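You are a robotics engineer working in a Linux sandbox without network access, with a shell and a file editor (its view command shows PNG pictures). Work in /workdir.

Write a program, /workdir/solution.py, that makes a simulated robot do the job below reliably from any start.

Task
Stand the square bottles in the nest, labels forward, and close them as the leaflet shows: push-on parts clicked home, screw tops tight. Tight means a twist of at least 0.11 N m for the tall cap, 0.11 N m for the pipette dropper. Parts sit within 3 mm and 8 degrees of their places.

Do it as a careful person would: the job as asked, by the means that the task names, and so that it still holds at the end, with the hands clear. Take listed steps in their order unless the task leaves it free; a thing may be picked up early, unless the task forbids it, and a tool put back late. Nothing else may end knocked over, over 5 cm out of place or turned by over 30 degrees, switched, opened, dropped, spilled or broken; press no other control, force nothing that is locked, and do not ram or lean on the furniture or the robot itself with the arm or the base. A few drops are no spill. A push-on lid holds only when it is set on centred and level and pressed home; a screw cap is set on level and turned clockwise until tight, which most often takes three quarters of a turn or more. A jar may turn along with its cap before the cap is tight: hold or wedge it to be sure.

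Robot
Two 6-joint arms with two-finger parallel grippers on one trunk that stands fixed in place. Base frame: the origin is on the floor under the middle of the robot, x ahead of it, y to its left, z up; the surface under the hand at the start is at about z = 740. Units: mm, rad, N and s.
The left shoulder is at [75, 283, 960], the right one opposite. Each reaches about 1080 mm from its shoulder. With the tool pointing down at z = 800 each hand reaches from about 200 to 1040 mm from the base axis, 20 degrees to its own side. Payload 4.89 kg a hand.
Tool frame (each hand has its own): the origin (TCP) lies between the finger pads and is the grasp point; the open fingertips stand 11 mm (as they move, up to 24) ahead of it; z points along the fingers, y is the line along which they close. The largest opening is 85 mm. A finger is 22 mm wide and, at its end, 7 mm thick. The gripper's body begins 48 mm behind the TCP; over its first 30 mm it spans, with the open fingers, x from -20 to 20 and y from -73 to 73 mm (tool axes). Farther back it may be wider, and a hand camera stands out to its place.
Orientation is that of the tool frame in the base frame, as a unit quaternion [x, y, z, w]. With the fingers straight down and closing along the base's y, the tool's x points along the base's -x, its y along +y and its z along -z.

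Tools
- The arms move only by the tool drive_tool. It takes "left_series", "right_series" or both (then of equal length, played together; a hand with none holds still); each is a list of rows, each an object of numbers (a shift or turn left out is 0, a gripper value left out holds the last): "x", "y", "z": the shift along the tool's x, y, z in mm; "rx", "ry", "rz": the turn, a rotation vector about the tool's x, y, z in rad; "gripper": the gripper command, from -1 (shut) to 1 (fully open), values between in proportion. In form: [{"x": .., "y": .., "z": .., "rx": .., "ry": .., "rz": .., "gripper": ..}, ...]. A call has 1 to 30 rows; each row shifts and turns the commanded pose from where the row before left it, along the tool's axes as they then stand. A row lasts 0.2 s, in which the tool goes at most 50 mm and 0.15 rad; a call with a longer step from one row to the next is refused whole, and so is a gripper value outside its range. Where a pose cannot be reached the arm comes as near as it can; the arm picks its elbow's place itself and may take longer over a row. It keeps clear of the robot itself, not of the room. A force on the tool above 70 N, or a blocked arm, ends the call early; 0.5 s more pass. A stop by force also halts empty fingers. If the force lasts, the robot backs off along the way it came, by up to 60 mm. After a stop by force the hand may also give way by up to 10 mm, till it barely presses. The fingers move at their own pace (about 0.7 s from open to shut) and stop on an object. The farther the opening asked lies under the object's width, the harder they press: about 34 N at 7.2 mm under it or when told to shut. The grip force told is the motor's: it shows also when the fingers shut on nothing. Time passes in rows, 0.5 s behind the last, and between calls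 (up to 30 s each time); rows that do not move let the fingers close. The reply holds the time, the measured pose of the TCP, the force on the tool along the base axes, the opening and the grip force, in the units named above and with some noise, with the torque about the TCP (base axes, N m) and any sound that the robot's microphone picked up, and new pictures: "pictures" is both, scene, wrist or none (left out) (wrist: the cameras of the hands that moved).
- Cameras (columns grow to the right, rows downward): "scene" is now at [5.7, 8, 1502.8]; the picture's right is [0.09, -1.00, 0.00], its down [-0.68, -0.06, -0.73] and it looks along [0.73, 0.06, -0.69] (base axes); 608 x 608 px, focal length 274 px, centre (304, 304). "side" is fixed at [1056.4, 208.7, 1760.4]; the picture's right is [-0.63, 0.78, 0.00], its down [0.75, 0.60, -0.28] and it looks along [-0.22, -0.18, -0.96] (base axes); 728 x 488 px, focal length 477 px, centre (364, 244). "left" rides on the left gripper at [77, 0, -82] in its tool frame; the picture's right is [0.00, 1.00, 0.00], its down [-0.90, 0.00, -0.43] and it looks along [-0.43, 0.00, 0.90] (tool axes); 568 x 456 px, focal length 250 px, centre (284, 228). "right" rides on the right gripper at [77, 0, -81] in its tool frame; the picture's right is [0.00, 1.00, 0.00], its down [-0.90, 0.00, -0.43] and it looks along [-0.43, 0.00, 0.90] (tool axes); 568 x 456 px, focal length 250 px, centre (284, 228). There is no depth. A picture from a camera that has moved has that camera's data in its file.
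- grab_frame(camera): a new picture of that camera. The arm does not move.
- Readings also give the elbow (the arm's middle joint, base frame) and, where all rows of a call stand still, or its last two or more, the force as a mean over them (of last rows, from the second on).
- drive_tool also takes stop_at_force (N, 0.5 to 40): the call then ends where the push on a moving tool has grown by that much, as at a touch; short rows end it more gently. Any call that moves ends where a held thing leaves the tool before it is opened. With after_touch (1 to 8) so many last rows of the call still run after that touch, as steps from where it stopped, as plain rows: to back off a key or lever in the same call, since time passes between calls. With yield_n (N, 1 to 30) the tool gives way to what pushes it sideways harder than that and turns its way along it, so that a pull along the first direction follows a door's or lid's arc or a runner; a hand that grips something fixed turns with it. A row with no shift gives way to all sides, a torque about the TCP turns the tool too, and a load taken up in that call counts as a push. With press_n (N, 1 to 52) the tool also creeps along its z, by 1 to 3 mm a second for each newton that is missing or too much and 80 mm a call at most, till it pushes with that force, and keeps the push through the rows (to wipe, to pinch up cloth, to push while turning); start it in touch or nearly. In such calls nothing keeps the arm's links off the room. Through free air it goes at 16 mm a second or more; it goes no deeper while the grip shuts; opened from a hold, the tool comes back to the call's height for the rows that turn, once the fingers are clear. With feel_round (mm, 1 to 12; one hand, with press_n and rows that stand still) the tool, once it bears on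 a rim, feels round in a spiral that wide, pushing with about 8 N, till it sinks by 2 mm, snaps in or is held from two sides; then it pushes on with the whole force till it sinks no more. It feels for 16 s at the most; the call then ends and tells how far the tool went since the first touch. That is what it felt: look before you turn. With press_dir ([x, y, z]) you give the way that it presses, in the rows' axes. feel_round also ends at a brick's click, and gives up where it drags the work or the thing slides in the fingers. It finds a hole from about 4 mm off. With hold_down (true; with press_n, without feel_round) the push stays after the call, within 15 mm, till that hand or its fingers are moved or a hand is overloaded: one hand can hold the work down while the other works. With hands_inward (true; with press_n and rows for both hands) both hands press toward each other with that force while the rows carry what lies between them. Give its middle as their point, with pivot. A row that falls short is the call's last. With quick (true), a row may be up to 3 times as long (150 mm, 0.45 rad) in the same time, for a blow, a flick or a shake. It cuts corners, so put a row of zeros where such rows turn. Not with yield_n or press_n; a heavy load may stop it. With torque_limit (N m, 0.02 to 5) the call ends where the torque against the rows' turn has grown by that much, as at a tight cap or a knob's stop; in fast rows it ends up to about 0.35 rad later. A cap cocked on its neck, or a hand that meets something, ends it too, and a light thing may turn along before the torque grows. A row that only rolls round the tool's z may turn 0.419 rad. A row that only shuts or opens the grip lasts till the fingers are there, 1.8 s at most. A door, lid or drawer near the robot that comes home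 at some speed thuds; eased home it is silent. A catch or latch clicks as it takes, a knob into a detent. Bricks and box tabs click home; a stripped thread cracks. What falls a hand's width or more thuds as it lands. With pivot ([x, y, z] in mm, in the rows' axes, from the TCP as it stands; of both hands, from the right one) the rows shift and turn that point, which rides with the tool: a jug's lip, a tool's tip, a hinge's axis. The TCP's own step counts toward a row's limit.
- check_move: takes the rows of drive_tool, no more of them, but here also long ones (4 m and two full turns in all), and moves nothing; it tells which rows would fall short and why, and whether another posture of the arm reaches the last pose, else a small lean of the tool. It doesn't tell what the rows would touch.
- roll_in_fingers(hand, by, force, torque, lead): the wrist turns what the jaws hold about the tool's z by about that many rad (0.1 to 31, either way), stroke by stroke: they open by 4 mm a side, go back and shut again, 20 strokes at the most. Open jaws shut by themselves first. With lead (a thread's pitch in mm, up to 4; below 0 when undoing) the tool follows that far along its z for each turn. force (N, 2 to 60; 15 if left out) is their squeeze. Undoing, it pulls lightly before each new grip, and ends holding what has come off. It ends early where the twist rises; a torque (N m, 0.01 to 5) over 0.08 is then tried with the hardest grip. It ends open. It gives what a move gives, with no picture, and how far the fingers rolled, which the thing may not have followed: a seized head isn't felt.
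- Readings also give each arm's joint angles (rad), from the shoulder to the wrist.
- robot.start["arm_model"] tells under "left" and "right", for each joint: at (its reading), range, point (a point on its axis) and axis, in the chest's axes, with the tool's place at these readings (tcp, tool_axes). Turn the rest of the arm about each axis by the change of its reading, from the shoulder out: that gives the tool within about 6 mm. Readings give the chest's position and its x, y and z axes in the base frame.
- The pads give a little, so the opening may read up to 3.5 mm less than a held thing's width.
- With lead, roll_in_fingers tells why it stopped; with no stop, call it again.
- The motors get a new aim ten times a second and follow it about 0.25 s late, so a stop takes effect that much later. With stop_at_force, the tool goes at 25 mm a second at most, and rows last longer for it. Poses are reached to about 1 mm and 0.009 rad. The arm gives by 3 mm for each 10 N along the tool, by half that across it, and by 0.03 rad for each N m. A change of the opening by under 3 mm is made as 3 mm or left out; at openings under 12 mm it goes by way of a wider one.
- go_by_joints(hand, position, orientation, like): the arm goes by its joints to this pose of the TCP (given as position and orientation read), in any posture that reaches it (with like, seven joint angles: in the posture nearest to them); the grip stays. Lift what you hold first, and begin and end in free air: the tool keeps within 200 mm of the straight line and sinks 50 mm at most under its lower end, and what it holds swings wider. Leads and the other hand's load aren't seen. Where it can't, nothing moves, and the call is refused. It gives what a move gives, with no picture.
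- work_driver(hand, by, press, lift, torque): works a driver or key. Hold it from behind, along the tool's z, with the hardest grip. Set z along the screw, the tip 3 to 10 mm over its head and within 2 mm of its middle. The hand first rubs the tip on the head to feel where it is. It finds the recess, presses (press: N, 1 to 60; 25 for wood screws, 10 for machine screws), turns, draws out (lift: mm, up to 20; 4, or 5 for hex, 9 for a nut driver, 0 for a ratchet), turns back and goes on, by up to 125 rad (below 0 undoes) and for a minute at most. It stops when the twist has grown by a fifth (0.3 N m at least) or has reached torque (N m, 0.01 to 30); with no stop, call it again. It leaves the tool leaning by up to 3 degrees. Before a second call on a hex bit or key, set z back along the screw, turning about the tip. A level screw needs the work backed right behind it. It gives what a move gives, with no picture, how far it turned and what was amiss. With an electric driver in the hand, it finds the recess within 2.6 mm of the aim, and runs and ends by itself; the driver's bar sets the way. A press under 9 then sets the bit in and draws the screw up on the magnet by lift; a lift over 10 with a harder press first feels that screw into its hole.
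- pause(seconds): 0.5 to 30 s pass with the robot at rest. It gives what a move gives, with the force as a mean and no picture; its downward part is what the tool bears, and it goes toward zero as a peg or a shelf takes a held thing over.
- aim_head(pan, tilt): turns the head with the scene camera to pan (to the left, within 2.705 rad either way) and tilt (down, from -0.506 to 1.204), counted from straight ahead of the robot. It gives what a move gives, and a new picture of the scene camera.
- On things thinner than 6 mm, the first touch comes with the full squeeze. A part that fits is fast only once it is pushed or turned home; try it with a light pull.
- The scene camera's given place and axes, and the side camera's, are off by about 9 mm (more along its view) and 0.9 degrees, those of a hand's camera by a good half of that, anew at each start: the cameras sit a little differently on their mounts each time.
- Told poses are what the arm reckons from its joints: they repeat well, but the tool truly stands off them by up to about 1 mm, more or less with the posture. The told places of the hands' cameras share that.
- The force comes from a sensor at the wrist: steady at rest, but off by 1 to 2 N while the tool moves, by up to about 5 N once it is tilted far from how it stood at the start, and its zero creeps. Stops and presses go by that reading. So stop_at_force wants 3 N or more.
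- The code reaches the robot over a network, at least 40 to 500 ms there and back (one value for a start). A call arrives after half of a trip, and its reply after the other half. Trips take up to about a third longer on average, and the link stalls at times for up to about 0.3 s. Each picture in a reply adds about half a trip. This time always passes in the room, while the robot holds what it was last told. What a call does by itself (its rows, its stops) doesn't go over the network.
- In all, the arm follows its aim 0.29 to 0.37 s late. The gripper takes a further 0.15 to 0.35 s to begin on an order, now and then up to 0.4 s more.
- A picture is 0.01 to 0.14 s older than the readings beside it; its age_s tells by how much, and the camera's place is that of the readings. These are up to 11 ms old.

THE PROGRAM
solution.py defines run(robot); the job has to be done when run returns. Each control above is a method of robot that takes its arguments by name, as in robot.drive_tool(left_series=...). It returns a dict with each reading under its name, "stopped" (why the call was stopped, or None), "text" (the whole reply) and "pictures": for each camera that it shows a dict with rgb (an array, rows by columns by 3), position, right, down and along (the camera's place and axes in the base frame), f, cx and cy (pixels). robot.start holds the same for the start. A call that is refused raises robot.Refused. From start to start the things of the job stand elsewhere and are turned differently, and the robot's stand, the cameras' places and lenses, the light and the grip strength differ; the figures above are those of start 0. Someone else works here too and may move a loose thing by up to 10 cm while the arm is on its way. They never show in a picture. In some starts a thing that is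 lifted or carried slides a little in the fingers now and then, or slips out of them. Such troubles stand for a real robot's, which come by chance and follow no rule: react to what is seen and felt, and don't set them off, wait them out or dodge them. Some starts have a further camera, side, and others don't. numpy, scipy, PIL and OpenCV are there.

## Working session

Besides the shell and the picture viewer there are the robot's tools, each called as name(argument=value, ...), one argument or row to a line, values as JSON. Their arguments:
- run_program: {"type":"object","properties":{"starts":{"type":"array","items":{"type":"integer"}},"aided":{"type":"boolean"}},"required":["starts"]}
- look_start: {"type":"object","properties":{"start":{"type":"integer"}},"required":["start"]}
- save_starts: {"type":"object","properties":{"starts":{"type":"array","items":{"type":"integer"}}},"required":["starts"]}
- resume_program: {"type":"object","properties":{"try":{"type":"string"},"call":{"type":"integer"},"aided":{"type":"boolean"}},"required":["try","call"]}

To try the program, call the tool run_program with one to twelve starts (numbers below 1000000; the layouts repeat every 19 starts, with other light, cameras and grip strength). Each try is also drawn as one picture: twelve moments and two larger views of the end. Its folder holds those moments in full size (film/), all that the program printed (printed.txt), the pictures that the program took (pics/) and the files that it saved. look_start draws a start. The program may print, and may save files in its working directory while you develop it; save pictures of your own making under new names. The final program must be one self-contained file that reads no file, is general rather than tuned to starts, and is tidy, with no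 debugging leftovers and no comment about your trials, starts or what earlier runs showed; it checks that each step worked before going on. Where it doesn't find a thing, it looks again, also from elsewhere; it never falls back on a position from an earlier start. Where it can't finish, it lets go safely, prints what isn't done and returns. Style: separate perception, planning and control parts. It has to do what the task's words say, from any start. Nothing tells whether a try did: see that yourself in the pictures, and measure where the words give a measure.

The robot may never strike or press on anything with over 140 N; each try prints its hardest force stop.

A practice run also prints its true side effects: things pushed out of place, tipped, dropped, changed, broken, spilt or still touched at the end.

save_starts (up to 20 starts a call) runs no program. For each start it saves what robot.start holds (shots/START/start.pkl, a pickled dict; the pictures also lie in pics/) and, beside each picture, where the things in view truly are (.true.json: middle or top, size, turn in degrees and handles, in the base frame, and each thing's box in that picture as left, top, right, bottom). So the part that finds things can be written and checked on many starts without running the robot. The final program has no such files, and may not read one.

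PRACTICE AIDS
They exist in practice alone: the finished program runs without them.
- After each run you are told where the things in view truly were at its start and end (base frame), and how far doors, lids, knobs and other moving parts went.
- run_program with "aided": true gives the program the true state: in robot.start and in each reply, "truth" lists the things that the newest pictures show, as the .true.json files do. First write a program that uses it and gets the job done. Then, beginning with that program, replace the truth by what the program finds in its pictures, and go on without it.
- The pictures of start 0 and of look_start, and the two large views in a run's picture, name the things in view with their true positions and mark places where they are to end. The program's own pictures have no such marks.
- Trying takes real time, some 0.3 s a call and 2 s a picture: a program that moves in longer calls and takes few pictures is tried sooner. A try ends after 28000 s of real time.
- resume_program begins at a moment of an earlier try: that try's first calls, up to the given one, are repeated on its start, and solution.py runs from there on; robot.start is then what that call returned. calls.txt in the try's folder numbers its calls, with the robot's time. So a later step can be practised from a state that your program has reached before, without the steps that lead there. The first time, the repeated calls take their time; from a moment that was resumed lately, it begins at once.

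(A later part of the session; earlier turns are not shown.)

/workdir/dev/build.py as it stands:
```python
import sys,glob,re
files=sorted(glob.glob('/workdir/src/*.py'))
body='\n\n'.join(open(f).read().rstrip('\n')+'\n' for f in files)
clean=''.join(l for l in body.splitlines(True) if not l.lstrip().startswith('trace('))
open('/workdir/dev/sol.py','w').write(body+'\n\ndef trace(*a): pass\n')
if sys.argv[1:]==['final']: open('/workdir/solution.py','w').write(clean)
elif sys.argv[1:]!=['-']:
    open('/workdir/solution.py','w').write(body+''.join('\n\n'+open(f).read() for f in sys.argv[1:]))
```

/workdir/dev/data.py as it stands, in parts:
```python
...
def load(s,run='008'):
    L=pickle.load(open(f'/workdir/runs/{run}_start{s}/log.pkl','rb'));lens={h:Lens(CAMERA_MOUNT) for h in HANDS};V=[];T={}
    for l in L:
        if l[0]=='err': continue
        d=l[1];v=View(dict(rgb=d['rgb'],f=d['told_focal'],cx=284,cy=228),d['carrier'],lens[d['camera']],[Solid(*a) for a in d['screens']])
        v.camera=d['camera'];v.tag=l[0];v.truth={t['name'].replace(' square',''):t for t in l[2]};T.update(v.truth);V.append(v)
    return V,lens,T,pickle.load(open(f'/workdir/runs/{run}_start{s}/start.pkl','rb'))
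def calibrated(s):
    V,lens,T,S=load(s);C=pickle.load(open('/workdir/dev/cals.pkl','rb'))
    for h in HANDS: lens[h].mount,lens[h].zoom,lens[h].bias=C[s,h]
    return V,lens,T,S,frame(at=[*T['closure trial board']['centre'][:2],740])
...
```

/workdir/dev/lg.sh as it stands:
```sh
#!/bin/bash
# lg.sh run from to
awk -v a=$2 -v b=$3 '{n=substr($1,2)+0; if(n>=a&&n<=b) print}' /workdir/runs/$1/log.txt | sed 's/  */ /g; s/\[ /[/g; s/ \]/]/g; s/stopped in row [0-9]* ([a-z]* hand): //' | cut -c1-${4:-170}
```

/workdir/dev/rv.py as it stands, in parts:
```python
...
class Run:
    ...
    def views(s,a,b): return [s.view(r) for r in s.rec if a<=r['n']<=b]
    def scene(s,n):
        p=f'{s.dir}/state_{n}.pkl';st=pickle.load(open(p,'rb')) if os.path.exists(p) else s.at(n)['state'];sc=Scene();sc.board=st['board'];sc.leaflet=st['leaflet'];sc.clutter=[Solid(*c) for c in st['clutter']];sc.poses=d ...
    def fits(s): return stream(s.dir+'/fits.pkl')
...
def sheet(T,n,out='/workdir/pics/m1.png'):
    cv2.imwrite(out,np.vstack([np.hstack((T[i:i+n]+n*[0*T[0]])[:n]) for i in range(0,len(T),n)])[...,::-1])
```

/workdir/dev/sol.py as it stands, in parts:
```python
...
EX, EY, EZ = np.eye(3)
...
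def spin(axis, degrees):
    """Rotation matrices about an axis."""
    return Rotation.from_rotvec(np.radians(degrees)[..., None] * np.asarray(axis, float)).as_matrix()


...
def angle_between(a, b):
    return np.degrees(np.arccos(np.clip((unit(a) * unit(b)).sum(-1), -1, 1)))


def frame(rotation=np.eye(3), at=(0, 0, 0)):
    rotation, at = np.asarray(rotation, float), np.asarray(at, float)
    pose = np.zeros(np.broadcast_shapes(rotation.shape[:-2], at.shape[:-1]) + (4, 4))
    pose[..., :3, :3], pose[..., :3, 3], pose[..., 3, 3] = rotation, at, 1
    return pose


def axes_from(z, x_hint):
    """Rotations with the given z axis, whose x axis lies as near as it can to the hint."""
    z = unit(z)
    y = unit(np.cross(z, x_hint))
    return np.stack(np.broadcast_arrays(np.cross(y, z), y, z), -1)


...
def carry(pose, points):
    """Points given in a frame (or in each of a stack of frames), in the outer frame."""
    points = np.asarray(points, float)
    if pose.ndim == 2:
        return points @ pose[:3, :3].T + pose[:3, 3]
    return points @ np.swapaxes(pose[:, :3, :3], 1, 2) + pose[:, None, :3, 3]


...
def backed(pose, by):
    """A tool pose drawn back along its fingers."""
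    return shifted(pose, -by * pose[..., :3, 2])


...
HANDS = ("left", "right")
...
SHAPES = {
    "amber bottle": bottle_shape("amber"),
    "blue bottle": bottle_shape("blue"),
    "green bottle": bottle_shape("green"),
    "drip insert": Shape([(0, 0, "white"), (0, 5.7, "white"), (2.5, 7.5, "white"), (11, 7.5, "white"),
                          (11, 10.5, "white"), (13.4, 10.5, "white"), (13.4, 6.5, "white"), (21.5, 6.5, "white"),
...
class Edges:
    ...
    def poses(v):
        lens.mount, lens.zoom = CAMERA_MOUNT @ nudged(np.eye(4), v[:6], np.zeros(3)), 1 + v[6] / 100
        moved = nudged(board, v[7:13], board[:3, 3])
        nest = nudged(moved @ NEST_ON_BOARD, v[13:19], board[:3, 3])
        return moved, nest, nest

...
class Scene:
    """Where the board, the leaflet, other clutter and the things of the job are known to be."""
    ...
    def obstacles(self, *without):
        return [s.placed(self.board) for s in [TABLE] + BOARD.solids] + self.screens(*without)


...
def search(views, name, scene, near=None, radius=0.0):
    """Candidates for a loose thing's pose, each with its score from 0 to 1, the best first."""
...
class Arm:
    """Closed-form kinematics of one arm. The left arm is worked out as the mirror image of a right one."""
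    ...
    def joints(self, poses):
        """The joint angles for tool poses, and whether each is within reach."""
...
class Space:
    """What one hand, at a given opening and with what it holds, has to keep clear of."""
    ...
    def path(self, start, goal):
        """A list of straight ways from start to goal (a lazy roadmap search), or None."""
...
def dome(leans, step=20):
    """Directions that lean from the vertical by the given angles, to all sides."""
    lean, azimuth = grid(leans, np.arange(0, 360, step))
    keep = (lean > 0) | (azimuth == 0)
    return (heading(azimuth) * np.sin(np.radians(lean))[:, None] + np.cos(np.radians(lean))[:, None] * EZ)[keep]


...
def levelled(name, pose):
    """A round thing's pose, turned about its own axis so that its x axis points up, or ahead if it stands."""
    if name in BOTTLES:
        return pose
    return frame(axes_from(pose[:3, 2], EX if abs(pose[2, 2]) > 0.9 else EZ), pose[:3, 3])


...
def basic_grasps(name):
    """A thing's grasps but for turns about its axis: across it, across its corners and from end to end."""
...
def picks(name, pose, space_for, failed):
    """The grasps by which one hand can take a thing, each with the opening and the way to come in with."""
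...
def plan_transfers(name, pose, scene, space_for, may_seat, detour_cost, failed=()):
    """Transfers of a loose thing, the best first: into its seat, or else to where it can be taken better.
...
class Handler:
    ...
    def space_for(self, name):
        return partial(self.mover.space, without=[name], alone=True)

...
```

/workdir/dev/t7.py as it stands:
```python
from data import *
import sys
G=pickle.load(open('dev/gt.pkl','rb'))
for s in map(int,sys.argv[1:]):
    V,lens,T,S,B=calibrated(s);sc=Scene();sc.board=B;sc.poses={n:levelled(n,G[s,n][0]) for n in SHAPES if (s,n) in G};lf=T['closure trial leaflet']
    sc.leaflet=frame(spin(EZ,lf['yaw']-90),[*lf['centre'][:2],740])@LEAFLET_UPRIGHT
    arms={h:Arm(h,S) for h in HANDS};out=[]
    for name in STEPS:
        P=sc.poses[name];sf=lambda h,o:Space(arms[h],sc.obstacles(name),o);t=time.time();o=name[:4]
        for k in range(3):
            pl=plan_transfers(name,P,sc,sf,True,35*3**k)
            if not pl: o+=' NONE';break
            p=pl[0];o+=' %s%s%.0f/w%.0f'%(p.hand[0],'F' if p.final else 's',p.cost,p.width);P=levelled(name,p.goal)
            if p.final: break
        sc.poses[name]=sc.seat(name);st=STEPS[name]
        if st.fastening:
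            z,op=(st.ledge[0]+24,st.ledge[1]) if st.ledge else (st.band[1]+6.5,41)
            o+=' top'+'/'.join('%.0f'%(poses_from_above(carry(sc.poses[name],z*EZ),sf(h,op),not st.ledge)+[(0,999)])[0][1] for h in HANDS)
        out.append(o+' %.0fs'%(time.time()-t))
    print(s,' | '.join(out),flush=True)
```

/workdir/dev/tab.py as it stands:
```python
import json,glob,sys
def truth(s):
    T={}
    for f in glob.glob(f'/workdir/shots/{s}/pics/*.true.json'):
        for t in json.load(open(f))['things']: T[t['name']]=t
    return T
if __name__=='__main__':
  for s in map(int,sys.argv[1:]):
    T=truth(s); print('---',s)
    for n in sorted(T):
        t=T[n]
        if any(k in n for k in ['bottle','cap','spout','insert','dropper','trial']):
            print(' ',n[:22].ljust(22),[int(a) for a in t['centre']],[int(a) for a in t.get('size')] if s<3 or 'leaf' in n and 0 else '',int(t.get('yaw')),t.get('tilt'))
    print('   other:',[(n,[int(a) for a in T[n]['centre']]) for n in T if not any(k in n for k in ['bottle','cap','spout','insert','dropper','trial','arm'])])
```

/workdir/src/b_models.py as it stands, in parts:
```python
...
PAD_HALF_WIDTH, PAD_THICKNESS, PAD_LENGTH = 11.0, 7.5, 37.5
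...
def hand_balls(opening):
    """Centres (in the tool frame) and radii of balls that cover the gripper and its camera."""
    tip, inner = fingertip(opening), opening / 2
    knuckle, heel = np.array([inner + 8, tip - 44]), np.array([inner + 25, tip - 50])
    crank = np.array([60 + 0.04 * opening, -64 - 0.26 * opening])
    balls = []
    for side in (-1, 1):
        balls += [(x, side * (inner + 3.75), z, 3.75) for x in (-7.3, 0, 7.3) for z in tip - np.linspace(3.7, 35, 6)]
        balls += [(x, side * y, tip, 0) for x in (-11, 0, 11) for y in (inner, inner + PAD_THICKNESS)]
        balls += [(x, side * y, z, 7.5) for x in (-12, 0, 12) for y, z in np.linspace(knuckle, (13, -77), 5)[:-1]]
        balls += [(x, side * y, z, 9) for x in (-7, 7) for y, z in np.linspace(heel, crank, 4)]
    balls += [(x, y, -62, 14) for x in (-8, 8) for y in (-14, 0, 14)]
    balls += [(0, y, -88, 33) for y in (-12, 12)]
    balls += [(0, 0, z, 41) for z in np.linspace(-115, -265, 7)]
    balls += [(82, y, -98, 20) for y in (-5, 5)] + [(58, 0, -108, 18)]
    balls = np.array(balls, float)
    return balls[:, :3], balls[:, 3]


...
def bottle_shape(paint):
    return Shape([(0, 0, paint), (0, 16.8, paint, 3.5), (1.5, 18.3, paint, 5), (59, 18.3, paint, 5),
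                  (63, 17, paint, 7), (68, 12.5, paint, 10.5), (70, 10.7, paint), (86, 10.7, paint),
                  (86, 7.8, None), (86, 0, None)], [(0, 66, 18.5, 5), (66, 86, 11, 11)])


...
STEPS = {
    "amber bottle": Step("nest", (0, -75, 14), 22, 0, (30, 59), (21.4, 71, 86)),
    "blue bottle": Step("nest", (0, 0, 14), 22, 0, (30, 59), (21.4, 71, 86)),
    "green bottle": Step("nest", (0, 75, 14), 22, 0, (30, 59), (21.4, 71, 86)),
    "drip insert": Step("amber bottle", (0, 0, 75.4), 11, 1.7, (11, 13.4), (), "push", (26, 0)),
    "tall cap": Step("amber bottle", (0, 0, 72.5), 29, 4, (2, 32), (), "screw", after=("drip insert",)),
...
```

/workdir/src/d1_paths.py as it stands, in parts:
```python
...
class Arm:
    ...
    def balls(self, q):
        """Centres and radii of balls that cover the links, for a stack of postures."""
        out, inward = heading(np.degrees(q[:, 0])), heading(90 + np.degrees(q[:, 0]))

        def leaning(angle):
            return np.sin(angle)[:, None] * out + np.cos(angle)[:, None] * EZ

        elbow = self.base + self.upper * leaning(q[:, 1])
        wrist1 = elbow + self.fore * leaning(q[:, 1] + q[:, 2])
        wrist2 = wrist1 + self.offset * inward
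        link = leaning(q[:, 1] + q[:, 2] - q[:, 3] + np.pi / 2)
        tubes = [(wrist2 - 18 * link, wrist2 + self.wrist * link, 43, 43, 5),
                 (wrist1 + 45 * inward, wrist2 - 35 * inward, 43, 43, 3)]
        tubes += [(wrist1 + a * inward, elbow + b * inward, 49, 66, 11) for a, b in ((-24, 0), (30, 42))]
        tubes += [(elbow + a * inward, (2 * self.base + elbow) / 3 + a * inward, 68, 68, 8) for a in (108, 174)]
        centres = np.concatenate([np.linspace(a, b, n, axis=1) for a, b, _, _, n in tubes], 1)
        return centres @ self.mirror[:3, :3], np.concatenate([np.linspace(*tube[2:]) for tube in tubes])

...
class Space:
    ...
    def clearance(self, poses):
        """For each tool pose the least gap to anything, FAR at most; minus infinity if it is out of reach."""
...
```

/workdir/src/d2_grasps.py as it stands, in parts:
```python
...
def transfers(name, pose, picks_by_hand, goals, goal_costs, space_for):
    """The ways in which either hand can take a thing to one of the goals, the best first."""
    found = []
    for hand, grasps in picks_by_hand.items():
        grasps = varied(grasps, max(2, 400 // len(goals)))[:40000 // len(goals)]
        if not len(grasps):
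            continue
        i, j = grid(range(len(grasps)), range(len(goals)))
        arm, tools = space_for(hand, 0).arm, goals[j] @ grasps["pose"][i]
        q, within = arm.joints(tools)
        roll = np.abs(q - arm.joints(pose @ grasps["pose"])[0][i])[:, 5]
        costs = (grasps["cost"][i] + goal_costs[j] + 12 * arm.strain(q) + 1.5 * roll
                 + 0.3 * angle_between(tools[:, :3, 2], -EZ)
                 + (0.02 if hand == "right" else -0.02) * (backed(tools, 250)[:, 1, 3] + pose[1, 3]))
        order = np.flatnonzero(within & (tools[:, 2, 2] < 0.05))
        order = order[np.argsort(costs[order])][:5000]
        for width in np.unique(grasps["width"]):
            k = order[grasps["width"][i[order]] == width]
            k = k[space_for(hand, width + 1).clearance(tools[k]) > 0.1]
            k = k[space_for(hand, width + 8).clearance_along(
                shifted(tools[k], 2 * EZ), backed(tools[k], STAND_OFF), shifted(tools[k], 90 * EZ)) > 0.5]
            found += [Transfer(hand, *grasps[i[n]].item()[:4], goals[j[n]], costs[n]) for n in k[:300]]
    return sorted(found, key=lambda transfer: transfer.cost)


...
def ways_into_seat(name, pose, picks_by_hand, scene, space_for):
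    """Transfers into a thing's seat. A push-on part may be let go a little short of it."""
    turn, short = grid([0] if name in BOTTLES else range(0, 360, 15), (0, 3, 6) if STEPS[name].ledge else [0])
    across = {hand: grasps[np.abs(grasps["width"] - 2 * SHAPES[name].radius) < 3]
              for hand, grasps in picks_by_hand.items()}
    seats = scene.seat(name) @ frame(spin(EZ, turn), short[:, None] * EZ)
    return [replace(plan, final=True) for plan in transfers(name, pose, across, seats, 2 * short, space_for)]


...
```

```bash
cd /workdir && dev/lg.sh 016_start6 687 900 150 | grep -v " seen " ; echo; grep -n "BEGIN" runs/016_start5/log.txt | cut -c1-60 | tr '\n' ' '; echo; grep -E "BEGIN|TROUBLE|plan| in " runs/016_start0/log.txt | sed 's/  */ /g' | cut -c1-110 | sed -n 9,60p
```

```text
#687 BEGIN drip insert real 1526 cpu 109 sim 1500
#692 plan right final lean 27 waist [5.3 0. 18.] w 21/36 c7 goal [739. -136. 837.] z [-0.2 0.4 -0.9]
#696 pre drip n1 s0.54 at [712. -277.1 758.4] tilt 70 d [0.1 -0.1 -0.3] 1° err [0. -0.1 -0.6] 70
#698 shut [-0.2 -0. 0.2]: F [-0.1 -1.8 0.1] w 20.9 | 
#704 held drip n2 s0.56 at [739.9 -138.2 878.1] tilt 1 d [-0.2 -1.5 -0.1] 1° err [-0.1 -2.2 -0.9] 1
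#708 in [-0.2 0.2 5.8]: F [1.4 -1.4 -1.] w 20.9 | touch
#713 held drip n2 s0.61 at [740.4 -135.8 874.9] tilt 3 d [1.3 -0.4 -1.5] 2° err [0.4 -1.8 -2.1] 1
#717 in [-0.1 -0.3 3.6]: F [1.1 -1.2 -0.7] w 20.9 | touch
#721 seated drip n2 s0.74 at [739.2 -135.1 851.7] tilt 1 d [-0.3 0.9 1.8] 1° err [0.2 -0.1 -0.3] 0
#726 touch [0.5 -0.5 0.6]: F [1.1 0. 1.2] w 0.0 | touch
#727 press [1.3 0.1 -1.1]: F [-2.4 -2.2 24.3] w 0.0 | heard: snap
#728 BEGIN tall cap real 1644 cpu 112 sim 1605
#733 plan left final lean 0 waist [0. 0. 13.5] w 29/44 c-1 goal [739. -136. 834.] z [0. 0. -1.]
#736 pre tall n1 s0.98 at [833.3 202.4 764.2] tilt 1 d [-0. -0. 0.] 0° err [0.3 -0.6 0.2] 0
#740 shut [0.1 -0.3 0.2]: F [-0.3 -0.1 2.7] w 29.2 | 
#745 held tall n2 s0.48 at [739.1 -137.6 894.] tilt 4 d [0.2 -0.7 -0.1] 4° err [0.1 -0.6 -1.] 0
#749 in [0.8 0.1 4.5]: F [1.6 -1.2 0.2] w 29.2 | touch
#753 seated tall n2 s0.88 at [739.3 -134.7 855.4] tilt 0 d [-0.2 1.3 4.8] 0° err [0.3 -0.7 0.4] 0
#759 screw [-0.3 -0.8 -1.8]: F [0.4 -1.3 0.] w 43.9 | fingers rolled: 8.063 strokes: 5 stopped: the twist at the wrist rose to the torque asked for
#760 BEGIN pour spout real 1802 cpu 117 sim 1731
#764 plan right stage lean 90 waist [0. 0. 17.8] w 25/40 c39 goal [726. -267. 760.] z [0. 0. -1.]
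#767 pre pour n1 s0.58 at [821. -112.4 760.5] tilt 90 d [-0.1 0. -0.] 1° err [0. -0.4 -0.5] 90
#771 shut [0.7 -0. -0.3]: F [1.5 -0.1 0.9] w 24.5 | 
#776 down [0.1 -0.2 1.]: F [1.2 -0.3 -0.6] w 24.5 | touch
#778 BEGIN pour spout real 1848 cpu 122 sim 1776
#782 plan right final lean 55 waist [2.7 0. 15.8] w 25/40 c14 goal [741. -60. 832.] z [0. 0.8 -0.6]
#785 pre pour n1 s0.61 at [703.1 -286.6 760.3] tilt 90 d [0.1 0. 0.2] 0° err [0.1 -0.6 0.3] 90
#787 shut [0.1 0. 0.1]: F [0.6 -1.5 1.] w 24.5 | 
#793 held pour n2 s0.61 at [740.7 -60.6 893.3] tilt 3 d [-0.4 -0.5 -0.] 3° err [-0.3 -0.6 0.3] 0
#795 in [0.3 -0.3 2.2]: F [0.5 -1. -0.1] w 24.5 | touch
#799 seated pour n2 s0.73 at [740.5 -61.1 864.] tilt 0 d [0. -0.6 2.2] 0° err [-0.5 -0.1 1.] 0
#804 touch [-0.3 -0.1 -0.4]: F [1.7 -0.4 0.6] w 15.1 | touch
#805 press [0.8 0.3 -0.8]: F [-0.9 -1.5 24.] w 15.1 | 
#806 press [0.3 0.3 -1.8]: F [-5.1 -1.6 36.1] w 15.7 | heard: snap
#807 BEGIN dust cap real 1939 cpu 125 sim 1856
#812 plan left final lean 78 waist [-2.7 -0. 21.2] w 15/30 c82 goal [740. -61. 877.] z [-0.4 -0.9 -0.2]
#815 pre dust n1 s0.98 at [849.1 245.8 755.] tilt 86 d [0.1 -0.1 0.1] 0° err [0.1 -0.2 0.] 88
#818 shut [0.3 0.6 0.2]: F [0.4 -0.7 -0.3] w 14.8 | 
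#825 held dust n2 s0.92 at [741.8 -60.3 915.8] tilt 3 d [-0.3 -0.6 0.2] 2° err [-0.2 -0.3 -0.2] 2
#829 in [0.5 -0.3 1.6]: F [4.2 0. -4.] w 14.8 | touch
#833 seated dust n2 s0.95 at [741.2 -60.7 888.4] tilt 2 d [0.7 0.3 1.7] 2° err [0.2 0.3 0.4] 0
#839 touch [0.1 0.1 -0.1]: F [1. -0.7 0.7] w 0.0 | touch
#840 press [0.9 1. -1.8]: F [-3. -2.1 23.9] w 0.0 | heard: snap
#841 BEGIN pipette dropper real 2037 cpu 128 sim 1951
#846 plan left final lean 55 waist [-0. 0. 15.5] w 29/44 c16 goal [741. 15. 784.] z [-0.4 -0.7 -0.6]
#850 pre pipet n1 s0.74 at [661.8 245.2 762.4] tilt 89 d [-0.1 -0.5 0.9] 0° err [0.8 0.2 0.4] 90
#853 shut [-0.1 0.2 0.9]: F [-2.6 1.3 3.4] w 28.4 | 
#859 held pipet n2 s0.48 at [742.5 16.2 912.2] tilt 4 d [-0.7 0.9 0.6] 4° err [-0.5 1.2 -0.8] 1
#863 in [0.6 1. 13.6]: F [2.7 -0.9 -2.4] w 28.4 | touch
#868 held pipet n2 s0.54 at [743. 18.5 911.9] tilt 3 d [2.1 3. 0.4] 3° err [0. 0.5 -0.1] 2
#872 in [0.1 0.3 11.7]: F [2.7 -0.7 -4.3] w 28.4 | touch
#876 held pipet n2 s0.51 at [741.4 14.9 911.3] tilt 0 d [0.1 -0.1 0.1] 0° err [-0.6 0.9 -0.7] 2
#880 in [-0.7 -0.8 4.7]: F [1.7 -0.3 -2.5] w 28.4 | touch
#884 seated pipet n2 s0.66 at [741.2 15. 834.5] tilt 1 d [0.5 -0.2 3.] 1° err [0.2 1. -1.5] 0
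#892 screw [-0.1 0.4 -1.8]: F [-0.3 -0.3 -0.4] w 43.2 | fingers rolled: 7.889 strokes: 5 stopped: the twist at the wrist rose to the torque asked for
#894 END real 2254 cpu 134 {}

11:#42 BEGIN amber bottle real 114 cpu 22 sim 120 19:#65 BEGIN amber bottle real 187 cpu 25 sim 210 31:#97 BEGIN blue bottle real 267 cpu 31 sim 299 38:#114 BEGIN blue bottle real 317 cpu 34 sim 356 46:#135 BEGIN blue bottle real 375 cpu 37 sim 422 58:#170 BEGIN green bottle real 468 cpu 43 sim 523 67:#195 BEGIN drip insert real 539 cpu 47 sim 595 78:#231 BEGIN drip insert real 652 cpu 51 sim 710 87:#255 BEGIN drip insert real 729 cpu 56 sim 790 112:#321 BEGIN tall cap real 888 cpu 66 sim 956 131:#382 BEGIN tall cap real 1047 cpu 84 sim 1154 158:#482 BEGIN tall cap real 1309 cpu 114 sim 1489 186:#587 BEGIN pour spout real 1604 cpu 147 sim 1850 197:#619 BEGIN dust cap real 1700 cpu 152 sim 1948 205:#639 BEGIN dust cap real 1762 cpu 155 sim 2010 216:#672 BEGIN pipette dropper real 1850 cpu 158 sim 2105 238:#747 BEGIN pipette dropper real 2100 cpu 171 sim 2303 
#122 in [-0.4 0. 18.9]: F [-1.9 0.3 -0.9] w 37.2 | stopped in row 10 (left hand): touch
#129 in [-0.5 -0.4 1. ]: F [-1. 0.6 -0.7] w 37.2 | stopped in row 23 (left hand): touch
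#138 BEGIN drip insert real 342 cpu 34 sim 378
#143 plan right stage lean 126 waist [ 5.3 0. 21. ] w 21/36 c105 goal [ 758. -218. 759.] z [ 0.2 -0.6 -0.8]
#153 down [-0.1 0. 0.7]: F [-0.5 1.6 -0.3] w 20.4 | stopped in row 9 (right hand): touch
#155 BEGIN drip insert real 391 cpu 38 sim 434
#159 plan right final lean 10 waist [-5.3 -0. 16. ] w 21/36 c3 goal [790. -85. 837.] z [ 0.2 -0.1 -1. ]
#174 in [ 0. -0.3 6.7]: F [-0.4 0.3 0.6] w 20.8 | stopped in row 11 (right hand): touch
#183 in [ 0.9 -0.1 7.1]: F [-0.3 0.5 0. ] w 20.8 | stopped in row 10 (right hand): touch
#192 in [-0.6 -0.9 7. ]: F [0. 1.5 0.3] w 20.8 | stopped in row 11 (right hand): touch
#200 in [ 1.9 -0.2 7.2]: F [-0.4 0.8 0. ] w 20.8 | stopped in row 11 (right hand): touch
#208 in [0.1 1.1 7.4]: F [-0.2 0.5 0.6] w 20.8 | stopped in row 11 (right hand): touch
#216 in [-0.9 -0.3 6.7]: F [-0.5 0.2 1. ] w 20.8 | stopped in row 11 (right hand): touch
#224 in [ 1.8 -0.4 6.9]: F [-0.4 0.8 0.8] w 20.8 | stopped in row 10 (right hand): touch
#225 TROUBLE it does not go in @ ['fit', 'set_in']
#225 TROUBLE it sits askew in the fingers @ ['_replan']
#229 BEGIN drip insert real 532 cpu 44 sim 580
#235 plan right final lean 20 waist [ 5.3 0. 16. ] w 21/36 c7 goal [790. -85. 837.] z [ 0.3 -0.1 -0.9]
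#244 !! stopped in row 12 (right hand): the held thing left the tool; the commanded pose is now the measured o
#244 TROUBLE stopped in row 12 (right hand): the held thing left the tool; the commanded pose is now the measu
#244 BEGIN drip insert real 564 cpu 47 sim 624
#248 plan right final lean 55 waist [-5.3 0. 18. ] w 21/36 c30 goal [790. -85. 843.] z [ 0.4 0.7 -0.6]
#266 in [ 0.6 0.2 14.8]: F [ 2. 1.1 -1.1] w 20.8 | stopped in row 5 (right hand): touch
#274 in [-0.3 -0.9 15.6]: F [ 2.1 1.2 -0.9] w 20.8 | stopped in row 4 (right hand): touch
#282 in [-1.8 -1.7 10.5]: F [1.9 1.4 0.2] w 20.8 | stopped in row 9 (right hand): touch
#291 in [ 1.2 0.4 19. ]: F [3.1 1.9 1.7] w 20.8 | stopped in row 4 (right hand): touch
#300 in [ 0.3 0.6 16.5]: F [2.4 1.3 0.5] w 20.8 | stopped in row 4 (right hand): touch
#309 in [-0.4 -1.5 13.5]: F [ 2.2 1.3 -0.5] w 20.8 | stopped in row 6 (right hand): touch
#318 in [ 0.6 0.3 15.8]: F [ 2.4 0.7 -0.7] w 20.8 | stopped in row 4 (right hand): touch
#319 TROUBLE it does not go in @ ['fit', 'set_in']
#323 down [-0.6 -0.5 0.4]: F [ 1.3 -0.4 1. ] w 20.8 | stopped in row 9 (right hand): touch
#325 BEGIN drip insert real 740 cpu 58 sim 790
#330 plan right final lean 78 waist [ 2.7 0. 16. ] w 21/36 c23 goal [790. -85. 837.] z [-0.3 0.9 -0.2]
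#346 in [ 0.3 0.8 13. ]: F [ 1.2 0.1 -0.3] w 20.4 | stopped in row 6 (right hand): touch
#354 in [ 0.2 -0.6 14.5]: F [ 1. -0.1 -0.6] w 20.4 | stopped in row 5 (right hand): touch
#362 in [-0.1 -0.8 13.7]: F [ 1.1 0. -0.4] w 20.4 | stopped in row 6 (right hand): touch
#368 in [ 1. -0.2 14.4]: F [ 0.9 0.2 -0.3] w 20.4 | stopped in row 5 (right hand): touch
#376 in [-0.7 1. 14.1]: F [ 1. -0.2 -0.3] w 20.4 | stopped in row 5 (right hand): touch
#384 in [-1. -0.9 13.4]: F [0.9 0.1 0.2] w 20.4 | stopped in row 6 (right hand): touch
#391 in [ 1. 0.1 12.7]: F [ 1. -0.3 0. ] w 20.4 | stopped in row 6 (right hand): touch
#392 TROUBLE it does not go in @ ['fit', 'set_in']
#397 down [0.2 0.6 0.3]: F [0.1 0.4 0.3] w 20.4 | stopped in row 8 (right hand): touch
#399 BEGIN drip insert real 894 cpu 64 sim 955
#403 plan left final lean 27 waist [-5.3 0. 18. ] w 21/36 c19 goal [790. -85. 837.] z [ 0.3 -0.3 -0.9]
#424 in [-0.1 -0.1 6.7]: F [-3.1 -0.6 -0.4] w 20.8 | stopped in row 12 (left hand): touch
#433 in [ 0.7 -0.1 6.8]: F [-2.5 0.3 -0.3] w 20.8 | stopped in row 12 (left hand): touch
#440 in [-0.7 -0.9 6. ]: F [-2.2 0.2 -0.4] w 20.8 | stopped in row 13 (left hand): touch
#447 in [ 0.9 -0.1 6.1]: F [-2.3 -0.1 -0.3] w 20.8 | stopped in row 12 (left hand): touch
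#454 in [-0.1 0.8 5.8]: F [-2.2 -0.5 -1.1] w 20.8 | stopped in row 13 (left hand): touch
#463 in [-0.6 -0.5 6.4]: F [-2.7 0.1 -0.3] w 20.8 | stopped in row 11 (left hand): touch
#471 in [ 0.6 -0.1 6.5]: F [-2.6 0.1 -0.8] w 20.8 | stopped in row 12 (left hand): touch
#472 TROUBLE it does not go in @ ['fit', 'set_in']
```

```bash
cd /workdir && python3 - <<'E'
import re
def sub(f,a,b,n=1):
    s=open(f).read();assert s.count(a)>=1,(f,a);open(f,'w').write(s.replace(a,b) if n==0 else s.replace(a,b,n))
f='src/b_models.py'
sub(f,'''        balls += [(x, side * y, tip, 0) for x in (-11, 0, 11) for y in (inner, inner + PAD_THICKNESS)]
''','''        balls += [(x, side * y, tip, 0) for x in (-11, 0, 11) for y in (inner, inner + PAD_THICKNESS)]
        balls += [(k * x, side * inner, tip - z, 0) for k in (-1, 1) for x, z in ((5, 0), (11, 5), (11, 10), (11, 16))]
''')
sub(f,'''    balls += [(0, 0, z, 41) for z in np.linspace(-115, -265, 7)]
''','''    balls += [(0, 0, z, 41) for z in np.linspace(-115, -250, 6)] + [(0, 0, -283, 47)]
''')
sub(f,"(66, 86, 11, 11)])","(66, 86, 11.6, 11.6)])")
f='src/d1_paths.py'
sub(f,'''        tubes = [(wrist2 - 18 * link, wrist2 + self.wrist * link, 43, 43, 5),''','''        tubes = [(wrist2 - 40 * link, wrist2 + self.wrist * link, 48, 43, 5),''')
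sub(f,"((-24, 0), (30, 42))","((-38, 0), (30, 42))")
f='src/d2_grasps.py'
sub(f,"space_for(hand, width + 1).clearance(tools[k])","space_for(hand, width).clearance(tools[k])")
sub(f,"(0, 3, 6) if STEPS[name].ledge else [0])","(1, 3.5, 6) if STEPS[name].ledge else [0])")
sub(f,"seats, 2 * short, space_for)","seats, short ** 2 / 2, space_for)")
E
cat > dev/sub.py <<'E'
def sub(f,a,b):
    f='/workdir/src/'+f+'.py' if '/' not in f else f
    s=open(f).read();assert s.count(a)==1,(f,s.count(a),a);open(f,'w').write(s.replace(a,b))
E
python3 dev/build.py - && export OMP_NUM_THREADS=1 && (python3 dev/t7.py 0 1 3 5 6 & python3 dev/t7.py 9 10 13 14; wait)
```

```text
9 ambe rF-4/w37 0s | blue rs47/w37 rF-5/w37 1s | gree rF-3/w37 0s | drip rs57/w21 rF22/w21 top-1/-4 3s | tall lF2/w29 top1/-1 1s | pour rs110/w60 rF6/w25 top-0/-1 2s | dust rs65/w19 rF47/w15 top5/4 3s | pipe lF18/w29 top0/0 1s
0 ambe rF-3/w37 0s | blue rF-2/w37 0s | gree lF-0/w37 0s | drip rs108/w21 rF25/w21 top2/-3 2s | tall ls58/w29 rF2/w29 top3/-0 2s | pour ls97/w25 rF9/w25 top-0/-0 3s | dust ls84/w15 rF56/w15 top5/5 3s | pipe lF37/w29 top1/1 4s
10 ambe rF-6/w37 0s | blue rF2/w37 0s | gree lF0/w37 0s | drip ls45/w21 rF35/w21 top-3/-4 4s | tall lF-5/w29 top-1/-1 1s | pour rF19/w25 top-2/-1 2s | dust lF40/w15 top4/4 2s | pipe ls58/w29 rF11/w29 top-1/0 3s
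1 ambe rs111/w37 rF12/w37 1s | blue rs48/w37 rF-2/w37 1s | gree rF2/w37 0s | drip rs43/w21 rF24/w21 top-3/-4 4s | tall lF9/w29 top-0/-1 1s | pour lF18/w25 top-1/-2 2s | dust ls59/w15 rF51/w15 top4/4 3s | pipe ls65/w29 rF9/w29 top-1/-0 3s
13 ambe rF-6/w37 0s | blue rs120/w37 rs114/w37 rF-3/w37 2s | gree rF4/w37 0s | drip ls52/w21 rF28/w21 top-2/-3 3s | tall lF-3/w29 top1/0 1s | pour ls70/w60 rF19/w25 top-1/0 4s | dust lF51/w15 top5/6 2s | pipe ls62/w29 rF14/w29 top0/999 3s
3 ambe rF-3/w37 0s | blue rF1/w37 0s | gree lF-1/w37 0s | drip rs74/w21 rF35/w21 top-2/-3 2s | tall lF-4/w29 top1/0 1s | pour ls75/w25 rF18/w25 top-1/0 3s | dust rs70/w19 rF55/w15 top5/6 3s | pipe ls60/w29 rF14/w29 top0/999 3s
14 ambe rs52/w37 rF-5/w37 1s | blue rF-0/w37 0s | gree rF-1/w37 0s | drip rs74/w26 rF29/w21 top999/-2 1s | tall lF6/w29 top999/0 1s | pour NONE top999/-0 0s | dust ls80/w15 rF57/w15 top999/6 2s | pipe lF93/w29 top2/5 1s
5 ambe rF9/w37 0s | blue rF10/w37 0s | gree lF-1/w37 0s | drip rs47/w21 rF35/w21 top-3/-4 4s | tall lF-4/w29 top-1/-1 1s | pour lF16/w25 top-2/-1 1s | dust rs82/w19 rF46/w15 top4/4 3s | pipe lF20/w29 top-1/0 1s
6 ambe rF-6/w37 0s | blue rF-5/w37 0s | gree rF-0/w37 0s | drip rs38/w21 rF28/w21 top-1/-4 3s | tall lF-1/w29 top1/-1 1s | pour rs40/w25 rF12/w25 top-0/-1 4s | dust ls80/w15 rF47/w15 top5/4 3s | pipe rs67/w29 rF14/w29 top0/0 4s
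```

```bash
cd /workdir && python3 - <<'E'
import sys;sys.path.insert(0,'dev')
from tab import truth
for s in range(19):
    T=truth(s);b=T['closure trial board']['centre'];o=f'{s:2d} B{int(b[0])},{int(b[1])}'
    for k,n in (('A','amber square bottle'),('B','blue square bottle'),('G','green square bottle'),('ins','drip insert'),('tall','tall cap'),('sp','pour spout'),('dust','dust cap'),('pip','pipette dropper'),('LF','closure trial leaflet')):
        t=T.get(n);o+=f' |{k} '+(f"{int(t['centre'][0]-b[0])},{int(t['centre'][1]-b[1])},{int(t['centre'][2]-740)} t{t.get('tilt')}" if t else '?')
    print(o)
E
```

```text
 0 B770,-10 |A 41,-202,51 t0 |B 125,-208,51 t0 |G -57,-13,51 t0 |ins 152,-64,9 t115 |tall 165,206,14 t90 |sp 155,41,12 t90 |dust -88,307,15 t90 |pip -85,183,22 t90 |LF -274,-85,133 t0
 1 B670,-10 |A 207,-229,24 t90 |B 163,-357,18 t90 |G -99,-89,51 t0 |ins 120,-4,18 t90 |tall -91,346,14 t90 |sp 96,105,20 t90 |dust 172,262,7 t88 |pip 64,328,14 t90 |LF -273,-3,133 t0
 2 B720,40 |A 56,-303,51 t0 |B 131,-134,51 t0 |G -67,-8,51 t0 |ins 114,104,18 t90 |tall 28,300,24 t0 |sp 152,14,12 t90 |dust 92,240,15 t90 |pip -92,285,23 t90 |LF -268,40,133 t0
 3 B770,40 |A 109,-233,51 t0 |B 44,-197,51 t0 |G -94,-58,51 t0 |ins 154,-49,9 t115 |tall 46,224,24 t0 |sp 170,6,12 t90 |dust -118,173,15 t90 |pip -142,266,23 t90 |LF -271,-44,133 t0
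 4 B720,-10 |A 129,-253,51 t0 |B 42,-220,51 t0 |G -76,-229,51 t0 |ins 172,120,10 t90 |tall 133,289,24 t0 |sp 64,149,21 t90 |dust -23,229,15 t88 |pip -140,276,22 t90 |LF -277,-26,133 t0
 5 B670,40 |A 133,-373,18 t90 |B -10,-389,20 t88 |G -114,51,51 t0 |ins 163,6,10 t90 |tall 43,319,24 t0 |sp 130,104,20 t90 |dust -160,168,7 t90 |pip -86,290,23 t90 |LF -268,60,133 t0
 6 B720,-60 |A 124,-298,51 t0 |B 118,-211,51 t0 |G -102,-57,51 t0 |ins 169,-42,10 t90 |tall 113,263,24 t0 |sp 103,-50,20 t90 |dust 126,307,15 t90 |pip -62,306,23 t90 |LF -274,35,133 t0
 7 B670,-10 |A 48,-166,51 t0 |B 127,-184,51 t0 |G -75,-209,51 t0 |ins 178,52,11 t70 |tall 9,281,24 t0 |sp 159,103,12 t90 |dust -150,256,8 t90 |pip ? |LF 142,251,95 t91
 8 B820,40 |A 82,-377,18 t90 |B -38,-297,51 t0 |G -112,-202,51 t0 |ins 132,-8,18 t90 |tall -137,161,24 t0 |sp 131,71,20 t90 |dust -55,190,15 t90 |pip -13,311,23 t90 |LF -272,-50,133 t0
 9 B720,-60 |A 139,-218,51 t0 |B 127,-372,18 t90 |G -62,-127,51 t0 |ins 100,99,18 t90 |tall -52,316,24 t0 |sp 236,5,13 t90 |dust -98,172,15 t90 |pip 3,319,23 t90 |LF -279,62,133 t0
10 B670,40 |A 124,-288,51 t0 |B 123,-202,51 t0 |G -114,-139,51 t0 |ins 174,87,10 t90 |tall -105,263,24 t0 |sp 124,-106,20 t90 |dust -38,249,15 t90 |pip 2,328,15 t90 |LF ?Traceback (most recent call last):
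  File "<stdin>", line 4, in <module>
KeyError: 'closure trial board'
```

```bash
cd /workdir && dev/lg.sh 016_start1 42 60 170 | head -16; python3 - <<'E'
import sys;sys.path.insert(0,'dev')
from tab import truth
for s in range(11,19):
    T=truth(s);b=(T.get('closure trial board') or {'centre':[0,0]})['centre'];o=f'{s:2d} B{int(b[0])},{int(b[1])}'
    for k,n in (('A','amber square bottle'),('B','blue square bottle'),('G','green square bottle'),('ins','drip insert'),('tall','tall cap'),('sp','pour spout'),('dust','dust cap'),('pip','pipette dropper'),('LF','closure trial leaflet')):
        t=T.get(n);o+=f' |{k} '+(f"{int(t['centre'][0]-b[0])},{int(t['centre'][1]-b[1])},{int(t['centre'][2]-740)} t{t.get('tilt')}" if t else '?')
    print(o)
E
```

```text
#42 survey [669.5 -10.4 740.] [-0.5 0.1 -1.] leaflet [416.3 -12.8 873.6] 0.7683803296871852
#42 leads amber bottle [877. -239. 763.] 0.73 [877.0, -239.0, 764.0]
#42 leads blue bottle [833. -367. 759.] 0.60 [833.0, -367.0, 758.0]
#42 leads green bottle [571. -99. 792.] 0.65 [571.0, -99.0, 791.0]
#42 leads dust cap [841. 252. 747.] 0.65 [842.0, 252.0, 747.0]
#42 leads pipette dropper [732. 316. 755.] 0.38 [765. 93. 761.] 0.11 [802. -26. 761.] 0.06 [734.0, 318.0, 754.0]
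#42 leads pour spout [765. 95. 761.] 0.52 [739. 314. 751.] 0.19 [578. 339. 752.] 0.13 [766.0, 95.0, 760.0]
#42 leads tall cap [579. 336. 755.] 0.59 [598. -423. 755.] 0.15 [444. 193. 754.] 0.04 [579.0, 336.0, 754.0]
#42 leads drip insert [789. -14. 759.] 0.34 [470. 191. 750.] 0.33 [479. 89. 751.] 0.23 [790.0, -14.0, 758.0]
#42 BEGIN amber bottle real 113 cpu 22 sim 107
#44 seen amber n1 s0.56 at [876.6 -238.2 763.6] tilt 92 d [-0.6 0.3 0.2] 2° err [-0.4 0.8 -0.4] 90
#46 seen amber n1 s0.51 at [876.8 -238.3 763.7] tilt 91 d [0.2 -0.1 0.1] 2° err [-0.2 0.7 -0.3] 90
#46 TROUBLE it is out of the fingers' reach @ []
#46 BEGIN amber bottle real 132 cpu 23 sim 135
#47 seen amber n1 s0.49 at [879.1 -238.7 763.] tilt 89 d [2.3 -0.4 -0.7] 3° err [2.1 0.3 -1.] 90
#49 seen amber n1 s0.50 at [876.9 -238.3 763.6] tilt 91 d [-2.3 0.3 0.6] 3° err [-0.1 0.7 -0.4] 90
11 B0,0 |A 703,-489,24 t90 |B 957,-373,18 t90 |G 713,-121,51 t0 |ins 872,-75,19 t90 |tall 703,183,24 t0 |sp 900,-23,20 t90 |dust 889,95,15 t90 |pip 805,187,22 t90 |LF 505,-181,133 t0
12 B770,-60 |A 136,-175,51 t0 |B 210,-271,18 t90 |G -69,-289,51 t0 |ins 103,45,18 t90 |tall -94,258,24 t0 |sp 114,-86,20 t90 |dust 128,345,7 t88 |pip 107,184,23 t90 |LF -264,9,133 t0
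13 B770,40 |A -4,-296,51 t0 |B 193,-116,18 t90 |G -14,-192,51 t0 |ins 133,-38,18 t90 |tall -15,319,24 t0 |sp 119,146,20 t90 |dust -58,180,15 t90 |pip 110,194,23 t90 |LF -263,22,133 t0
14 B820,-60 |A 99,-372,18 t90 |B 120,-172,51 t0 |G -131,-92,51 t0 |ins 158,-90,10 t90 |tall 21,300,24 t0 |sp 179,65,13 t90 |dust 47,255,15 t90 |pip -70,361,14 t90 |LF -269,11,133 t0
15 B670,-60 |A -9,-391,20 t88 |B 121,-313,51 t0 |G -64,-253,51 t0 |ins ? |tall -60,270,24 t0 |sp 227,-164,13 t90 |dust ? |pip ? |LF 127,271,80 t97
16 B720,40 |A 38,-315,51 t0 |B 132,-257,51 t0 |G -67,-96,51 t0 |ins 165,55,9 t115 |tall -3,297,24 t0 |sp 152,151,12 t90 |dust 77,358,7 t90 |pip -81,342,14 t90 |LF -261,4,133 t0
17 B720,-60 |A 199,-123,18 t90 |B 77,-276,51 t0 |G -98,79,51 t0 |ins 93,20,19 t90 |tall 58,294,24 t0 |sp 174,-46,12 t90 |dust -39,316,15 t88 |pip -142,295,14 t90 |LF -272,-38,133 t0
18 B670,90 |A 126,-288,51 t0 |B 115,-181,51 t0 |G -93,-279,51 t0 |ins 99,-93,18 t90 |tall -125,282,24 t0 |sp 167,94,12 t93 |dust 73,198,15 t90 |pip 71,327,14 t90 |LF -262,-122,133 t0
```

```bash
cd /workdir && export OMP_NUM_THREADS=1 && cat > dev/t9.py <<'E'
from rv import *
R=Run('016_start1');F=[f for f in R.fits() if f[1]=='seen' and f[2]=='amber bottle' and f[3]==2]
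sc=R.scene(46);name='amber bottle'
sf=lambda h,o:Space(R.arms[h],sc.obstacles(name),o)
for f in F[:4]:
    P=f[4];print(P[:3,:3].round(2).tolist(),P[:3,3])
    bh={h:picks(name,P,partial(sf,h),[]) for h in HANDS}
    for h,g in bh.items():
        print(h,len(g),Counter(g['width'].round()),np.sort(g['cost'])[:3],Counter(angle_between(g['pose'][:,:3,2],-EZ).round()))
    pl=plan_transfers(name,P,sc,sf,False,35);print(len(pl),pl and (pl[0].cost,pl[0].goal[:3,2]))
V=R.views(43,46);sheet([v.rgb for v in V],2)
E
rm -f pics/m1.png; python3 dev/t9.py
```

```text
(no output)
```

View /workdir/pics/m1.png

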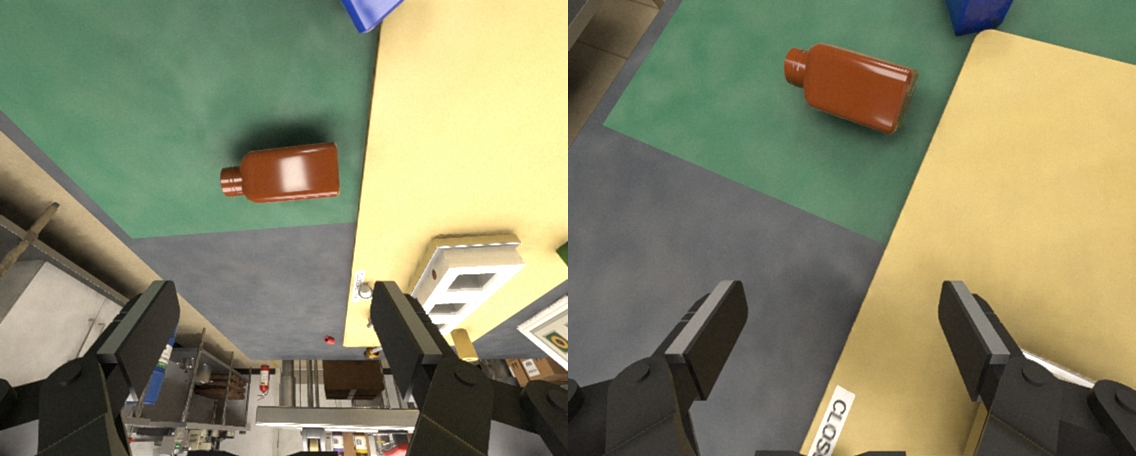

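```bash
cd /workdir && export OMP_NUM_THREADS=1 && cat > dev/t9.py <<'E'
from rv import *
R=Run('016_start1');sc=R.scene(46);name='amber bottle';V=R.views(43,46)
sf=lambda h,o:Space(R.arms[h],sc.obstacles(name),o)
P=search(V,name,sc,np.array([877,-239,760]),130)[0][0];print(P[:3,:3].round(2).tolist(),P[:3,3])
bh={h:picks(name,P,partial(sf,h),[]) for h in HANDS}
for h,g in bh.items():
    print(h,len(g),Counter(g['width'].round().tolist()),np.sort(g['cost'])[:3],Counter(angle_between(g['pose'][:,:3,2],-EZ).round().tolist()))
pl=plan_transfers(name,P,sc,sf,False,35);print(len(pl),pl and (pl[0].cost,pl[0].goal[:3,2]))
g=basic_grasps(name);print(Counter(g['width'].round().tolist()))
E
python3 dev/t9.py
```

```text
[[0.01, -0.01, 1.0], [-0.72, -0.69, -0.0], [0.69, -0.72, -0.01]] [ 833.83 -238.26  764.1 ]
left 0 Counter() [] Counter()
right 120 Counter({48.0: 120}) [46.95 46.95 48.45] Counter({126.0: 30, 114.0: 30, 102.0: 30, 90.0: 30})
0 []
Counter({37.0: 1328, 48.0: 908, 21.0: 264})
```

```bash
cd /workdir && export OMP_NUM_THREADS=1 && cat > dev/t9.py <<'E'
from data import *
G=pickle.load(open('dev/gt.pkl','rb'));s=14
V,lens,T,S,B=calibrated(s);sc=Scene();sc.board=B;sc.poses={n:levelled(n,G[s,n][0]) for n in SHAPES if (s,n) in G}
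arms={h:Arm(h,S) for h in HANDS};name='pour spout';P=sc.poses[name]
sf=lambda h,o:Space(arms[h],sc.obstacles(name),o)
print(P[:3,:3].round(2).tolist(),P[:3,3],T[name]['centre'],[arms[h].base for h in HANDS],arms['left'].__dict__)
bh={h:picks(name,P,partial(sf,h),[]) for h in HANDS}
for h,g in bh.items():
    print(h,len(g),Counter(g['width'].round().tolist()),np.sort(g['cost'])[:3],Counter(angle_between(g['pose'][:,:3,2],-EZ).round().tolist()))
    D=dome([0,10,20,30,40,50],10);c=carry(P,21*EZ);ok=[]
    for d in D:
        t=backed(frame(axes_from(-d,EY+.01*EX)@spin(EZ,np.arange(0,360,30)),c),18)
        if arms[h].joints(t)[1].any(): ok.append(d)
    print(len(ok),np.array(ok)[:5])
E
python3 dev/t9.py
```

```text
[[0.01, 0.86, 0.51], [0.02, -0.51, 0.86], [1.0, 0.0, -0.03]] [983.68 -20.98 753.72] [999.0, 5.0, 753.0] [array([  60.1, -419.9,  959.8]), array([  60.1, -420.1,  959.8])] {'mirror': array([[ 1.,  0.,  0.,  0.],
       [ 0., -1.,  0.,  0.],
       [ 0.,  0.,  1.,  0.],
       [ 0.,  0.,  0.,  1.]]), 'base': array([  60.1, -419.9,  959.8]), 'upper': np.float64(425.0384340574989), 'fore': np.float64(392.0389138848336), 'offset': np.float64(134.01761402767335), 'wrist': np.float64(99.95199883142425), 'tool': np.float64(242.0700200352559), 'limits': array([[-2.92,  2.92],
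       [-1.61,  1.9 ],
       [ 0.28,  2.61],
       [-1.07,  4.68],
       [ 0.27,  2.87],
       [-2.97,  2.97]])}
left 140 Counter({60.0: 96, 25.0: 44}) [30.61 31.86 32.19] Counter({90.0: 130, 102.0: 10})
21 [[-0.38  0.32  0.87]
 [-0.43  0.25  0.87]
 [-0.47  0.17  0.87]
 [-0.49  0.09  0.87]
 [-0.32  0.56  0.77]]
right 382 Counter({25.0: 382}) [ 4.78  6.95 11.83] Counter({138.0: 180, 126.0: 150, 114.0: 52})
22 [[-0.49 -0.09  0.87]
 [-0.47 -0.17  0.87]
 [-0.43 -0.25  0.87]
 [-0.38 -0.32  0.87]
 [-0.32 -0.38  0.87]]
```

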